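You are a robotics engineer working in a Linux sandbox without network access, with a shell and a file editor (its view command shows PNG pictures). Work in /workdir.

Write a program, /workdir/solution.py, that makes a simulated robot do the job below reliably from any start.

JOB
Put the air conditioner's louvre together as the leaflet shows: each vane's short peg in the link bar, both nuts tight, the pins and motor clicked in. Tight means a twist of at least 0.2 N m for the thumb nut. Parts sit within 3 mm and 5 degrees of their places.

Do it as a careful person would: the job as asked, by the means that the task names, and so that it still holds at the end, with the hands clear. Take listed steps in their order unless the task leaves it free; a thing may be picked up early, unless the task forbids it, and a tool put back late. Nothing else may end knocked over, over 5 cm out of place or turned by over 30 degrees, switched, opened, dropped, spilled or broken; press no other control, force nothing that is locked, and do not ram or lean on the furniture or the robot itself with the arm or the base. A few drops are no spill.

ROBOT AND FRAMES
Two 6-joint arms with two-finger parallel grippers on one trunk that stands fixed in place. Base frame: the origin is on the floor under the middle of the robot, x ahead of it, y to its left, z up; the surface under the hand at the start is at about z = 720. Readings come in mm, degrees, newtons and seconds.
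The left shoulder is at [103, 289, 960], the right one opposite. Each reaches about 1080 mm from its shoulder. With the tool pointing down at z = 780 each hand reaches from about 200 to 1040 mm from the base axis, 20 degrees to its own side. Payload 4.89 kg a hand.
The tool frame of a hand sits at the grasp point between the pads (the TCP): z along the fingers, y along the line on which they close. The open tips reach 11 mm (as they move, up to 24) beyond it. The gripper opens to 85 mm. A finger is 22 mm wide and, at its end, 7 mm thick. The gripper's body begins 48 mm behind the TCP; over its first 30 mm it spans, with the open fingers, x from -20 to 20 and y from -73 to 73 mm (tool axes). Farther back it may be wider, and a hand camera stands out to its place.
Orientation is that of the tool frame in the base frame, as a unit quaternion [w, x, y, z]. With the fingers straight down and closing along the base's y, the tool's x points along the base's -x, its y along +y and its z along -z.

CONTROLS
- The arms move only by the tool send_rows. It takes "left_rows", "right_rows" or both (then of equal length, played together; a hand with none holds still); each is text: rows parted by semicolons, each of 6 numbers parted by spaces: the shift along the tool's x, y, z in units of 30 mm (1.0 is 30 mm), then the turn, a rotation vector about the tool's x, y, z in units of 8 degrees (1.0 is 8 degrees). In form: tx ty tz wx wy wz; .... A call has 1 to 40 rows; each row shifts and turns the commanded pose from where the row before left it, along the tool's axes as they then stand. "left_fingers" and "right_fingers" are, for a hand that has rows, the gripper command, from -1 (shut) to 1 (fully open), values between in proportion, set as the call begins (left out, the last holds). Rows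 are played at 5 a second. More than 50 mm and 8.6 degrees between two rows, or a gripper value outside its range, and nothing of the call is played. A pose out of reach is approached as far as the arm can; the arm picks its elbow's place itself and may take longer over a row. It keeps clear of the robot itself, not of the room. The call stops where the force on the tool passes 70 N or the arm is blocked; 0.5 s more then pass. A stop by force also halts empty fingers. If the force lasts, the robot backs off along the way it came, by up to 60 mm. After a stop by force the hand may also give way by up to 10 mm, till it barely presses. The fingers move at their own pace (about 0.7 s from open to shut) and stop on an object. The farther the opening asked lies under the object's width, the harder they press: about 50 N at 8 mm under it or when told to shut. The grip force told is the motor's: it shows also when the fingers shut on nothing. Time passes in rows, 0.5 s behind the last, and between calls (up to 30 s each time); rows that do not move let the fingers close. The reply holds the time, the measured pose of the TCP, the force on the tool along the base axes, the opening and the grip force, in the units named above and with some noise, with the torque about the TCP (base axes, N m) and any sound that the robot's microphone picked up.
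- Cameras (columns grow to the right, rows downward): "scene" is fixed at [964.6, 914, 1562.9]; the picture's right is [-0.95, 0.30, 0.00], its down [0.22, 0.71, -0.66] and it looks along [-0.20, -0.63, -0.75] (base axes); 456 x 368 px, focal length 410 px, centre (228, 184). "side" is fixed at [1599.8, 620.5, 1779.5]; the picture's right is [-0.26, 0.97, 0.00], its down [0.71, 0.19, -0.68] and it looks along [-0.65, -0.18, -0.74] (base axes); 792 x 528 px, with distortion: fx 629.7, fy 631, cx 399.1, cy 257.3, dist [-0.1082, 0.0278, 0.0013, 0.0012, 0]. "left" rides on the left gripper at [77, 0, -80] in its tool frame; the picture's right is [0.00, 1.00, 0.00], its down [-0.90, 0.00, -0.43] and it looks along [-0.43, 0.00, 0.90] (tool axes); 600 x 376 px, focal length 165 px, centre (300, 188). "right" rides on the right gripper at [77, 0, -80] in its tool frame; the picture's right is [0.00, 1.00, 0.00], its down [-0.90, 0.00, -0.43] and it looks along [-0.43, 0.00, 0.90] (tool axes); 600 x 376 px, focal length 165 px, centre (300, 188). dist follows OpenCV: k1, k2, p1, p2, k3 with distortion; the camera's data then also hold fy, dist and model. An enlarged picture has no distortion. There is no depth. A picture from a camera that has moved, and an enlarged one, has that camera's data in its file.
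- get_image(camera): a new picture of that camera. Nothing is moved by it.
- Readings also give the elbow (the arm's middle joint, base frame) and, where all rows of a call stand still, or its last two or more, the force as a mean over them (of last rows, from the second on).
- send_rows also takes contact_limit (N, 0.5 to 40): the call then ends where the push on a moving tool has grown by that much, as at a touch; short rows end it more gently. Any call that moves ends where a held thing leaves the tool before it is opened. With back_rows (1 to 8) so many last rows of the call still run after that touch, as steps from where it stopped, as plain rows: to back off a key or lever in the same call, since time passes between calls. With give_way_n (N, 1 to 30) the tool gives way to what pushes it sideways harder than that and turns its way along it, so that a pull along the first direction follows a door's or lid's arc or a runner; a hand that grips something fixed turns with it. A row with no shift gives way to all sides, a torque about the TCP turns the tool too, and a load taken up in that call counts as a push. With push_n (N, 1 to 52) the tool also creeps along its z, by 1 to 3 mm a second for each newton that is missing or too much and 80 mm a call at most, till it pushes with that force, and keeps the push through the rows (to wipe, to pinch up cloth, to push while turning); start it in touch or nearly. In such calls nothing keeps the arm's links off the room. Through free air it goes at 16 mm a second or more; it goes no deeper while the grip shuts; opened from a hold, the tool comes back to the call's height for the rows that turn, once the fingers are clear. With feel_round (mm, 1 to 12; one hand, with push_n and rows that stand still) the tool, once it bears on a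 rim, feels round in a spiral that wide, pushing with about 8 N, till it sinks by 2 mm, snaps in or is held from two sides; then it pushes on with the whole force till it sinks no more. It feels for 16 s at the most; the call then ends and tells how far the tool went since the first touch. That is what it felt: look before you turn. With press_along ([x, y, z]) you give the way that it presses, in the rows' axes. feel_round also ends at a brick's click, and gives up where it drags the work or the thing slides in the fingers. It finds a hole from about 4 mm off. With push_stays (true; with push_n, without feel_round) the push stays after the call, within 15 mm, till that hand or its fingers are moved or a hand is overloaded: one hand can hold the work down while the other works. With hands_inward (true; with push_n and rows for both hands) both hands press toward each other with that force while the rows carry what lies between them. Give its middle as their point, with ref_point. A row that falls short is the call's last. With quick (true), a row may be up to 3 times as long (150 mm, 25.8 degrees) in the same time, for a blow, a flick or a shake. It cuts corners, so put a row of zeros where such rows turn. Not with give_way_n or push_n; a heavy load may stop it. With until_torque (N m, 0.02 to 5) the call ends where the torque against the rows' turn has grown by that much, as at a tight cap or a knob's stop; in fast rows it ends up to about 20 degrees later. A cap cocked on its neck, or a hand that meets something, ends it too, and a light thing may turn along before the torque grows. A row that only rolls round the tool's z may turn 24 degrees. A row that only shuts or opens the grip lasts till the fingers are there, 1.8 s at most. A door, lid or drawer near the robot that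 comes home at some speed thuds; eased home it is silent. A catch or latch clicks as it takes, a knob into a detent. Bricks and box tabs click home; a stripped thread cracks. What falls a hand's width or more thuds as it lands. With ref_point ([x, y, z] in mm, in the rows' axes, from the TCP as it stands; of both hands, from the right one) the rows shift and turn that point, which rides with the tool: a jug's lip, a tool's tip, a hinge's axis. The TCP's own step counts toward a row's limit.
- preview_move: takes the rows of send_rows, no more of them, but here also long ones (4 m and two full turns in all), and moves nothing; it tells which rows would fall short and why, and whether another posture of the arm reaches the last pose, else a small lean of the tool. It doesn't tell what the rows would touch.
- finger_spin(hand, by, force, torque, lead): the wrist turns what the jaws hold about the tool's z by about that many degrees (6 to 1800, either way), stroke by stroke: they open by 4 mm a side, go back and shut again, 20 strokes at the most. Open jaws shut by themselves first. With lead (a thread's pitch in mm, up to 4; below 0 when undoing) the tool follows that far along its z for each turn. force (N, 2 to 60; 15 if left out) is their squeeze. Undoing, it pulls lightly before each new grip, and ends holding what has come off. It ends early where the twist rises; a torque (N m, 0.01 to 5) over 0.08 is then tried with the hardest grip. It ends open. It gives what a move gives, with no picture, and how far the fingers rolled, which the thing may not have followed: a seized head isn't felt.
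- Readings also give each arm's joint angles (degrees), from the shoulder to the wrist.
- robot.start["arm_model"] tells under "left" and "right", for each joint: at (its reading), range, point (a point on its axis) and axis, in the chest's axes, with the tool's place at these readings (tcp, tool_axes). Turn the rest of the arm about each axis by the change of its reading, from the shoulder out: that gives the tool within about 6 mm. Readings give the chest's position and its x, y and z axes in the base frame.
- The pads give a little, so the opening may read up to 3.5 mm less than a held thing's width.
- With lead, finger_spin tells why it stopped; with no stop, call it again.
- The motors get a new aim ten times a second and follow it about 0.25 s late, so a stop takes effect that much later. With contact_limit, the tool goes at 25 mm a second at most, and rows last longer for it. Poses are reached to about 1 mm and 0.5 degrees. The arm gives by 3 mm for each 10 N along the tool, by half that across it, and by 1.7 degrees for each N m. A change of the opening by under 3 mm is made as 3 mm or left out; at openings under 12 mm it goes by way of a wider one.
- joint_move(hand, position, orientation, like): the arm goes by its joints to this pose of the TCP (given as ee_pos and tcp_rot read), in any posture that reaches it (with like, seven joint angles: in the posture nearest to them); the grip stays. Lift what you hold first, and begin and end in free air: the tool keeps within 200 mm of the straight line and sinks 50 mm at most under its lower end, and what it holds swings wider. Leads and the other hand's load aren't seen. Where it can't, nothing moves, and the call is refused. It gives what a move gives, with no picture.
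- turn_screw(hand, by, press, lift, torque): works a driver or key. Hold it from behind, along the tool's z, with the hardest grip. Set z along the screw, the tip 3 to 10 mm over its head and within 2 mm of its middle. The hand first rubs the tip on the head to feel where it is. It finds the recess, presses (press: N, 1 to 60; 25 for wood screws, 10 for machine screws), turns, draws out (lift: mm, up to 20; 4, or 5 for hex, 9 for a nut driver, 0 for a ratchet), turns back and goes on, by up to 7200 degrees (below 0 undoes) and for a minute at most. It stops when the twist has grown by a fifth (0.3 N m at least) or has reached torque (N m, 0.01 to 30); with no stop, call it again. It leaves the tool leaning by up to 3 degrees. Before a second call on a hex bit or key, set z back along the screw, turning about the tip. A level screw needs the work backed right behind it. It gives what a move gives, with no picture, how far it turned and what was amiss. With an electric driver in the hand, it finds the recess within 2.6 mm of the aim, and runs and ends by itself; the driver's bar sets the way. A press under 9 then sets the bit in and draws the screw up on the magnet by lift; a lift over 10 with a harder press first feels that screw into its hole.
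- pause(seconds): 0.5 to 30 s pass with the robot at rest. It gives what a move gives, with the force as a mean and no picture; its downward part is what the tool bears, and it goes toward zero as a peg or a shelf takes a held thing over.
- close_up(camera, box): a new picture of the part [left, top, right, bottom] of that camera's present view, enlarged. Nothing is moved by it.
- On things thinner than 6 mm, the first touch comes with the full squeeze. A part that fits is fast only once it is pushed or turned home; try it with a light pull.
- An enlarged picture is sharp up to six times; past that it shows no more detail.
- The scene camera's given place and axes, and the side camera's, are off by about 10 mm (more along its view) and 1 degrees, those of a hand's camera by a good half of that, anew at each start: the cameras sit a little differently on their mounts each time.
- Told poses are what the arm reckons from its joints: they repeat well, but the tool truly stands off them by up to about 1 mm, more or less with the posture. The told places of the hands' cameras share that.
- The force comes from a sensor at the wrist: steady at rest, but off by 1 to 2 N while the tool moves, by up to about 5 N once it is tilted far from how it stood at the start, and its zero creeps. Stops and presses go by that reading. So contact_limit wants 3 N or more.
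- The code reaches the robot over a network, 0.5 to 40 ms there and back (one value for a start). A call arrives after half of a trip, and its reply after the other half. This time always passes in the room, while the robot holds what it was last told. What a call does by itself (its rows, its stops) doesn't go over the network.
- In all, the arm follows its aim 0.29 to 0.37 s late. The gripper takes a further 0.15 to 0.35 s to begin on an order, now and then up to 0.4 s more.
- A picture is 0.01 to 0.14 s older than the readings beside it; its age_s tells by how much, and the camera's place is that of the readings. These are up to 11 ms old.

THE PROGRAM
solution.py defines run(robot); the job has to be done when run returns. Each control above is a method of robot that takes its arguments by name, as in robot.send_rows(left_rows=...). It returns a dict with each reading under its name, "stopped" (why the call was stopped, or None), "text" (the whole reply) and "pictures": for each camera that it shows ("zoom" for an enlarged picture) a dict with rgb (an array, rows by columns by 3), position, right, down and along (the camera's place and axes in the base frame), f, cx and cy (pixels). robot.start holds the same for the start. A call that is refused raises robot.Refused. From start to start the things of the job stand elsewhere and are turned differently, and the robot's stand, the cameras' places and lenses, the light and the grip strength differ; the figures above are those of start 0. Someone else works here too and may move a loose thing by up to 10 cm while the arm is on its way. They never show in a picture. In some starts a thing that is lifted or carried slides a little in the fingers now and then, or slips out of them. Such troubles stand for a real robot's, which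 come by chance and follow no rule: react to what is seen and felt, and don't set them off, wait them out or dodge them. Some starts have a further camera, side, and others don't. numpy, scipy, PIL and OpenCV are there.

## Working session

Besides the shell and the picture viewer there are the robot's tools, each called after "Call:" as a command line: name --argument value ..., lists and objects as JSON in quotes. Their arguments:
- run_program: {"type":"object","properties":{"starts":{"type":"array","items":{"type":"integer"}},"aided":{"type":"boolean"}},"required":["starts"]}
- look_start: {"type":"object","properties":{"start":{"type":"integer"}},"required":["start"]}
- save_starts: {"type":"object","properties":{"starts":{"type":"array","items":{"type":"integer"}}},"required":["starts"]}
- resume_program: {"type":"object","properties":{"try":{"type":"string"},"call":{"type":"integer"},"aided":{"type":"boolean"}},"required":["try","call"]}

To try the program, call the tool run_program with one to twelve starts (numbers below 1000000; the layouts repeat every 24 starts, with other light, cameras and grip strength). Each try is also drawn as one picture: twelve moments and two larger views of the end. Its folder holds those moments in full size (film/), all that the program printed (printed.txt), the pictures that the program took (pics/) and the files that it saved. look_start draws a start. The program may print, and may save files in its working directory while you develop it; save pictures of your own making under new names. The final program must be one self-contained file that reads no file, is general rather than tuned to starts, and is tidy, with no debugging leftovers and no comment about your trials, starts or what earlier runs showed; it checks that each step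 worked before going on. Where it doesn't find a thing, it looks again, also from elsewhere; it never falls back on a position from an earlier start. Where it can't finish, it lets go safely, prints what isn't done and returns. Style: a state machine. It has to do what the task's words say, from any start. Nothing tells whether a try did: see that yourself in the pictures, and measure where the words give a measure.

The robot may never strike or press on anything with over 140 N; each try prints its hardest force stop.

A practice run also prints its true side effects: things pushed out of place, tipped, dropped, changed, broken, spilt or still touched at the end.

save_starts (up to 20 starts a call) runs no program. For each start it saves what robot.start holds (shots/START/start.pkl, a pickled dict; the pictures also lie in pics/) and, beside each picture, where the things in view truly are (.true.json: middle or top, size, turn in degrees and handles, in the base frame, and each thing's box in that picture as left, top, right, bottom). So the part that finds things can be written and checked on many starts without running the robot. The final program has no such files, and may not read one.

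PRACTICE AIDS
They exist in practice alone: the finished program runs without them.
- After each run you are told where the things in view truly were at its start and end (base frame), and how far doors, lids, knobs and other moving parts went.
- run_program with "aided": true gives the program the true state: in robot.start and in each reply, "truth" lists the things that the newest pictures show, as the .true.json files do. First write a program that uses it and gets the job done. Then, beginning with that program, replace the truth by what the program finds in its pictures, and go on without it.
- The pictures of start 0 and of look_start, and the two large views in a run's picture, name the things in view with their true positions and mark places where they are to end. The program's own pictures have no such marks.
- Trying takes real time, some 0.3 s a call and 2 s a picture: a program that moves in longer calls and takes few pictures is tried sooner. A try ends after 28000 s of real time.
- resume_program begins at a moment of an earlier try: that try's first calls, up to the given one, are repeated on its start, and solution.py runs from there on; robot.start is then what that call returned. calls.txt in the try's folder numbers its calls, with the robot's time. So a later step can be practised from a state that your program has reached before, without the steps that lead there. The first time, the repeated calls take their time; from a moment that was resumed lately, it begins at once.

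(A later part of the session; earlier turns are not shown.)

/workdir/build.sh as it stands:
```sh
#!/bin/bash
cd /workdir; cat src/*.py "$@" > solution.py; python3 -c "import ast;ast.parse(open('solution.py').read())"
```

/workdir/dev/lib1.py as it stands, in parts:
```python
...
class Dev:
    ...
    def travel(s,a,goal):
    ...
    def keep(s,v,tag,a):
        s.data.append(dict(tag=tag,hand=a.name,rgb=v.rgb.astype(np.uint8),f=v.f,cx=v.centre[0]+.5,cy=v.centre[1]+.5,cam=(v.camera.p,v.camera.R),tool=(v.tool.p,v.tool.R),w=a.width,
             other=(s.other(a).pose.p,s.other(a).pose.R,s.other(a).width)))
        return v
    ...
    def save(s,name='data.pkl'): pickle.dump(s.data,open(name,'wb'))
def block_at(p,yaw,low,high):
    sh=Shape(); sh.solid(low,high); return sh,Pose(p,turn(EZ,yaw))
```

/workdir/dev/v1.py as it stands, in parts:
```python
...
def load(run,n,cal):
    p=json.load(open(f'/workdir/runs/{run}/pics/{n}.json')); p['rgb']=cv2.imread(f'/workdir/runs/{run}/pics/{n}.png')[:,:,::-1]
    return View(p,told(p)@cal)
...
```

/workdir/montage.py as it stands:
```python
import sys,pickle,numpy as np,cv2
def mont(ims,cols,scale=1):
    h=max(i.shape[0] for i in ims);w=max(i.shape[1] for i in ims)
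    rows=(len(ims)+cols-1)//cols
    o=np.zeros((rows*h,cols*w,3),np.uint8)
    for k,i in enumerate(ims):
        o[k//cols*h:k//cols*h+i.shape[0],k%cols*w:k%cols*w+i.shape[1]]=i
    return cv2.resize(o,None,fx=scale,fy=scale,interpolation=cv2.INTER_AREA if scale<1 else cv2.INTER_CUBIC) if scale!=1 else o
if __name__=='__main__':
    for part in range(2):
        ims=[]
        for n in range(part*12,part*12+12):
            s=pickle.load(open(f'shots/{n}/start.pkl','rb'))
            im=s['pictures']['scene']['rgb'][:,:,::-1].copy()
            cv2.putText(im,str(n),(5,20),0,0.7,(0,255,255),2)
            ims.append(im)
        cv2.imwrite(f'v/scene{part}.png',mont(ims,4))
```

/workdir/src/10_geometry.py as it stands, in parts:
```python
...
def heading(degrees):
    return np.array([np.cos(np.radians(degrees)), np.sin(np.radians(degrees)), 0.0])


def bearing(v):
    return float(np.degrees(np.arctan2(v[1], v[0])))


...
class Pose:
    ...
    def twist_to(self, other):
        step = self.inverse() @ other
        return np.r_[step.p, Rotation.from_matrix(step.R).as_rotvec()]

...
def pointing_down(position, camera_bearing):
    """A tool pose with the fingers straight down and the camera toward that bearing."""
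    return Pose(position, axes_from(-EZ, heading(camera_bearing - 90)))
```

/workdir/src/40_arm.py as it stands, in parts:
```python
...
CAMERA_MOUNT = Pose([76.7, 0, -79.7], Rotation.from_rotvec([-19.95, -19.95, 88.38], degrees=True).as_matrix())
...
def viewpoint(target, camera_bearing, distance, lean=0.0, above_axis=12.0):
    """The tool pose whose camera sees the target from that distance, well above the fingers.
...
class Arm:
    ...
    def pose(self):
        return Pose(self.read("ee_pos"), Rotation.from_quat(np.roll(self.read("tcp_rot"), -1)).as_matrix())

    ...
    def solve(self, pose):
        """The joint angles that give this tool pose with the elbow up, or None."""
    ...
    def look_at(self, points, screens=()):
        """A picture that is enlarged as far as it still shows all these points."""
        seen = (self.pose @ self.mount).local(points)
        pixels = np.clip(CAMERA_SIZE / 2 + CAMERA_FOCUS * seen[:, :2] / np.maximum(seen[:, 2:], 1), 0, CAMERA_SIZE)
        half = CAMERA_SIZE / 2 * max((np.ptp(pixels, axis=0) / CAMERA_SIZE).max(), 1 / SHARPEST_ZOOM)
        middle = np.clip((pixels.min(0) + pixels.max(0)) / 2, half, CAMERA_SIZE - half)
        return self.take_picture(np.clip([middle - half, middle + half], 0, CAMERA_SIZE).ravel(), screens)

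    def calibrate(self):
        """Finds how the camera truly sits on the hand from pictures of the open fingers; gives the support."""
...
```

View /workdir/v/a.png

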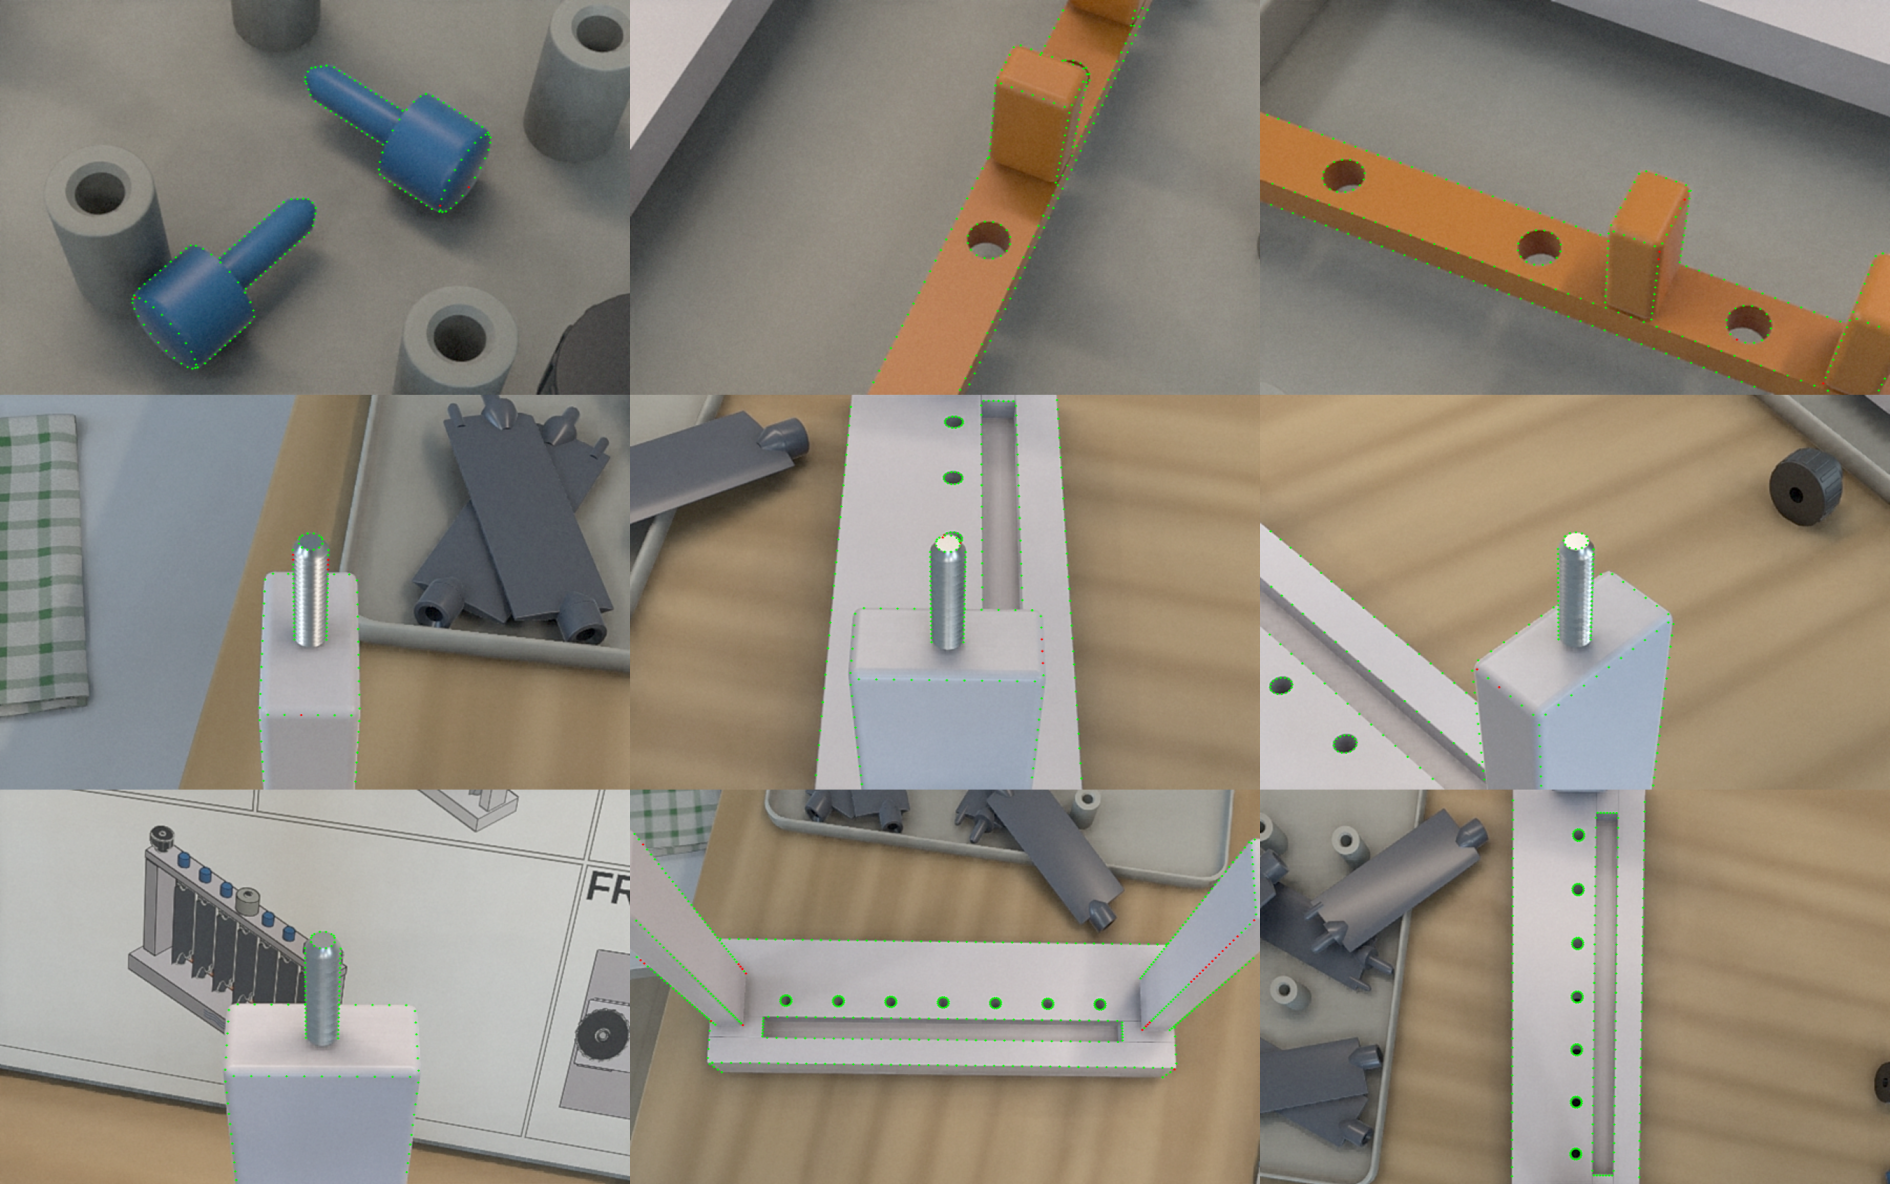

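```bash
cd /workdir; python3 -c "
from montage import *
import glob,os,json
ims=[]
for n in (0,1,2,4,6,10,11,13,14,16,17,20,21,22):
    f=f'shots/{n}/pics/000_side.png'
    if not os.path.exists(f): continue
    im=cv2.imread(f); im=(255*(im/255.)**0.8).astype(np.uint8); cv2.putText(im,str(n),(5,25),0,1,(0,255,255),2); ims.append(im); print(n,im.shape,json.load(open(f[:-3]+'json'))['position'])
cv2.imwrite('v/a.png',mont(ims[:6],2,1))
"
```

```text
0 (528, 792, 3) [1599.8, 620.5, 1779.5]
1 (528, 792, 3) [-107.8, -66.1, 1414.9]
2 (528, 792, 3) [68.1, 71.7, 1646.7]
4 (528, 792, 3) [1125.2, 1007.8, 1894.8]
6 (528, 792, 3) [1341.3, 751.6, 1933.8]
10 (528, 792, 3) [1318.2, 786.8, 1933.3]
11 (528, 792, 3) [1358.6, 726.4, 1887.7]
13 (528, 792, 3) [1211.7, 892.9, 1390.5]
14 (528, 792, 3) [53.8, 76.8, 1627.8]
16 (528, 792, 3) [1551.0, 715.2, 1788.0]
17 (528, 792, 3) [1605.4, 639.9, 1808.9]
20 (528, 792, 3) [63.7, 105.6, 1592.4]
21 (528, 792, 3) [873.2, 998.3, 1981.6]
22 (528, 792, 3) [1056.9, 1116.6, 1843.3]
```

View /workdir/v/a.png

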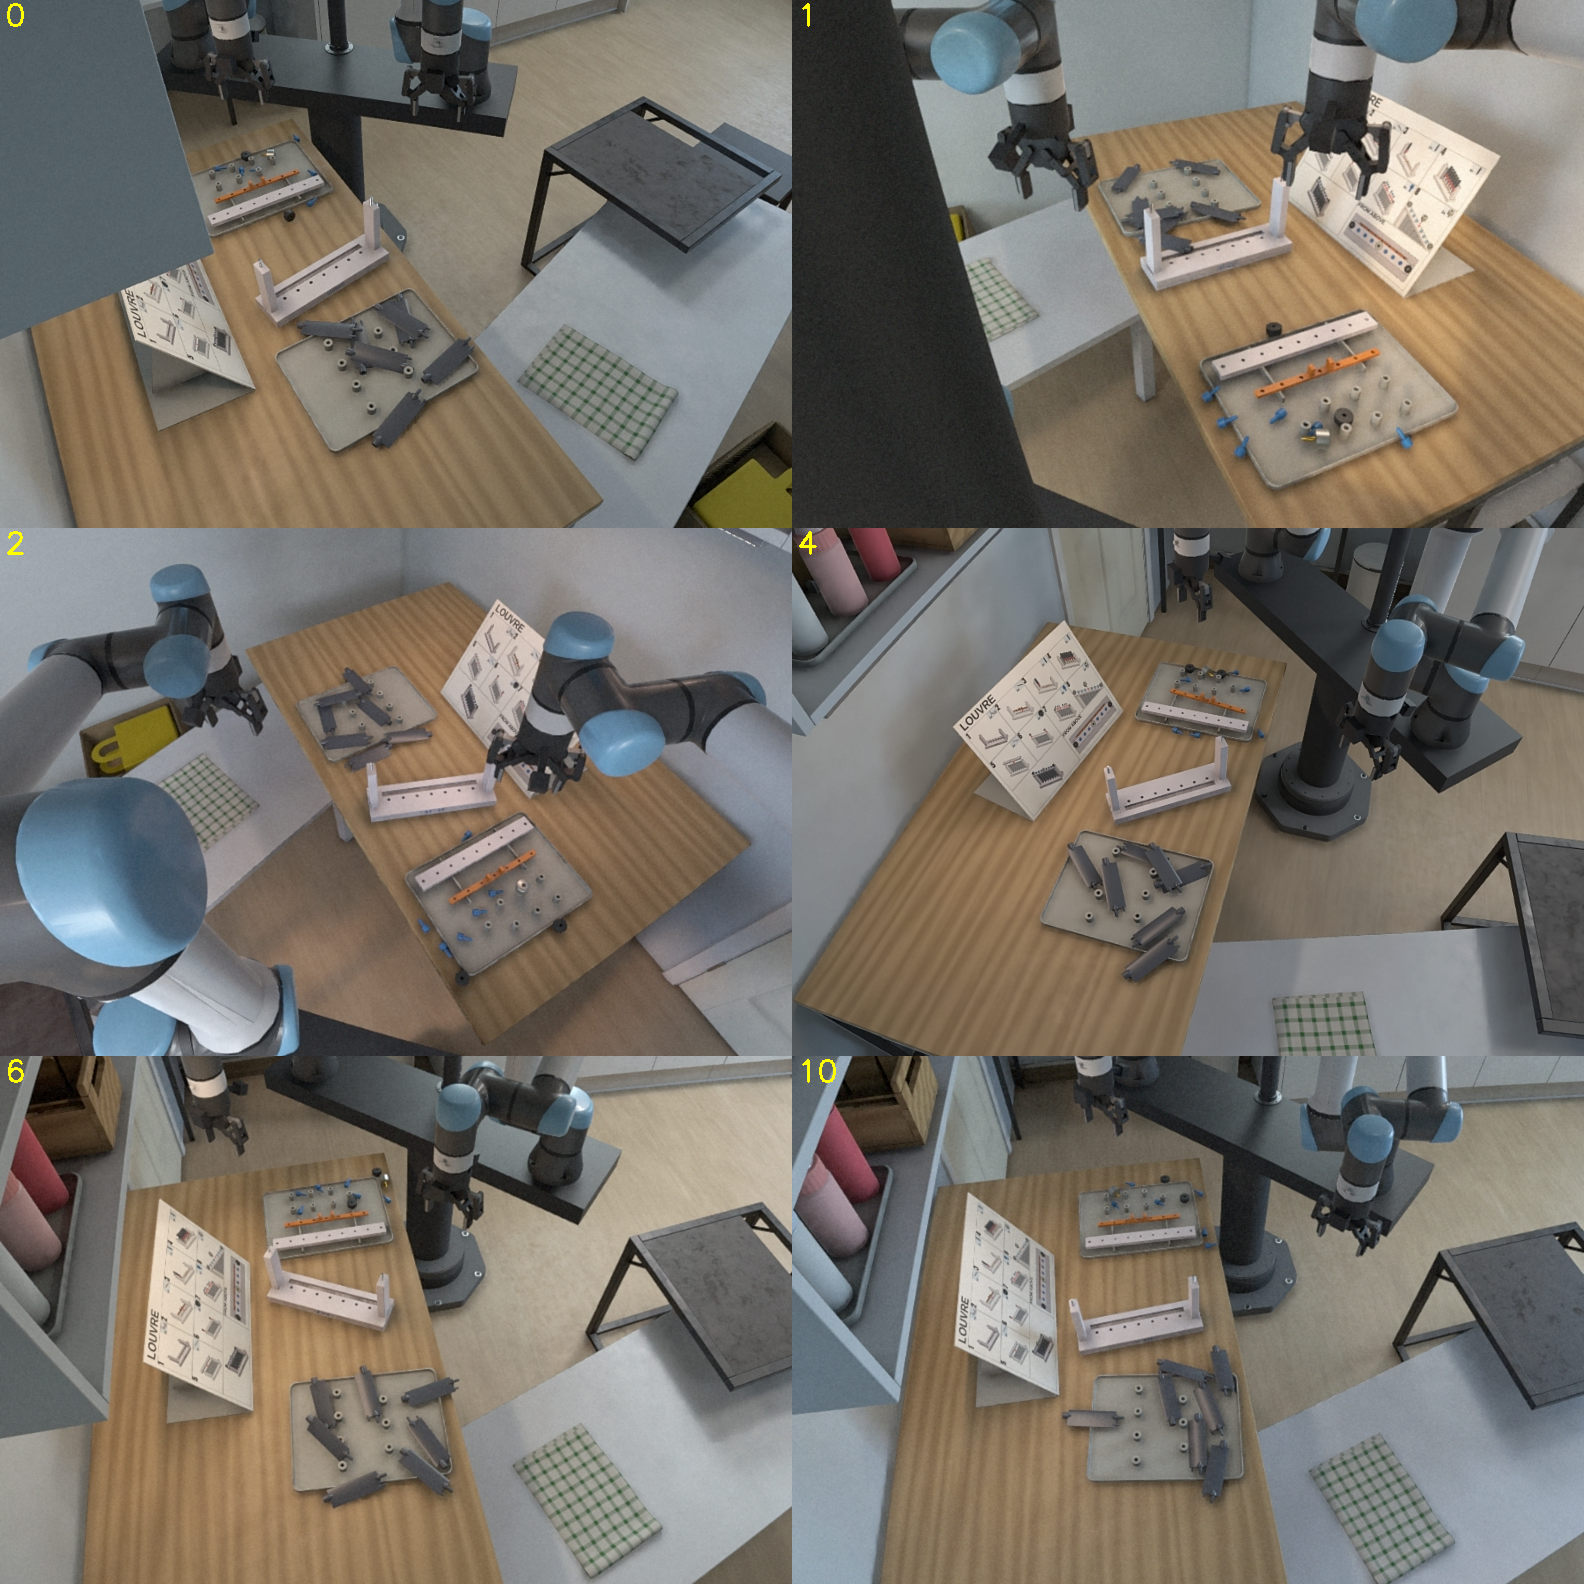

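```bash
cd /workdir; python3 - <<'E'
import json,numpy as np,cv2
def ray(n,u,v):
    c=json.load(open(f'shots/{n}/pics/000_side.json'))
    K=np.array([[c['f'],0,c['cx']],[0,c.get('fy',c['f']),c['cy']],[0,0,1]]); p=cv2.undistortPoints(np.array([[[u,v]]],float),K,np.array(c.get('dist',[0]*5),float))[0,0]
    r=p[0]*np.array(c['right'])+p[1]*np.array(c['down'])+np.array(c['along']); return np.array(c['position']),r/np.linalg.norm(r)
A=np.zeros((3,3));b=np.zeros(3)
for o,r in(ray(0,213,255),ray(6,107,1418-1056),ray(10,900-792,1398-1056),ray(4,800-792,735-528)):
    M=np.eye(3)-np.outer(r,r);A+=M;b+=M@o
print(np.linalg.solve(A,b))
A=np.zeros((3,3));b=np.zeros(3)
for o,r in(ray(0,213,255),ray(6,107,1418-1056),ray(10,900-792,1398-1056)):
    M=np.eye(3)-np.outer(r,r);A+=M;b+=M@o
print(np.linalg.solve(A,b))
for u,v in((248,650-528),(476,1044-528),(750,843-528),(452,583-528)):
    o,r=ray(2,u,v); print(o+r*(720-o[2])/r[2])
E
```

```text
[1306.12624555  389.43330163 1408.55384302]
[1302.40907227  383.07973008 1396.44369399]
[1093.4884864  842.1568273  720.       ]
[180.31486102 -43.14785301 720.        ]
[ 750.14526825 -622.38496837  720.        ]
[1640.99298041  278.10364509  720.        ]
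```

```bash
cd /workdir; cat > dev/e7.py <<'E'
def run(robot):
    d=Dev(robot); L,R=d.L,d.R
    d.shapes=[block_at([0,0,720],0,[400,-600,0],[1300,800,170])]
    T=robot.start['truth']; T=T['things'] if isinstance(T,dict) else T
    for a in(L,R):
        q=a.calibrate(); tw=CAMERA_MOUNT.twist_to(a.mount); print(a.name,q,tw[:3],np.degrees(tw[3:]))
    def top(a,X,dist,half,tag,lean=0):
        X=np.array([*X[:2],730.]); rad=bearing(X-a.base)
        for b in sorted((-30,-15,0,15,30,45),key=abs):
            P=viewpoint(X,b,dist,lean,18)
            if a.solve(P) is not None:
                if d.travel(a,P):
                    c=a.pose@a.mount; d.keep(a.look_at(X+np.array([c.y,-c.y])*half),tag,a); return
        print('no view',X)
    d.travel(L,pointing_down([500,550,1020],180))
    top(R,(450,-170),410,215,'s'); top(R,(740,-200),410,215,'s')
    d.travel(R,pointing_down([420,-420,1000],-20))
    top(L,(500,200),410,215,'s'); top(L,(760,300),410,215,'s'); top(L,(960,470),410,215,'s')
    c=np.mean([t['centre'] for t in T if t['name']=='louvre vane'],0); print(c)
    u=heading(bearing(c-L.base)+90)
    for s in(1,-1):
        P=None
        for b in (bearing(c-L.base)+s*25,):
            P=viewpoint(c,b,360,22,18)
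            if d.travel(L,P):
                k=L.pose@L.mount; d.keep(L.look_at(c+np.array([k.y,-k.y])*160),'v',L)
    d.save()
E
./build.sh dev/lib1.py dev/e7.py
```

```text
(no output)
```

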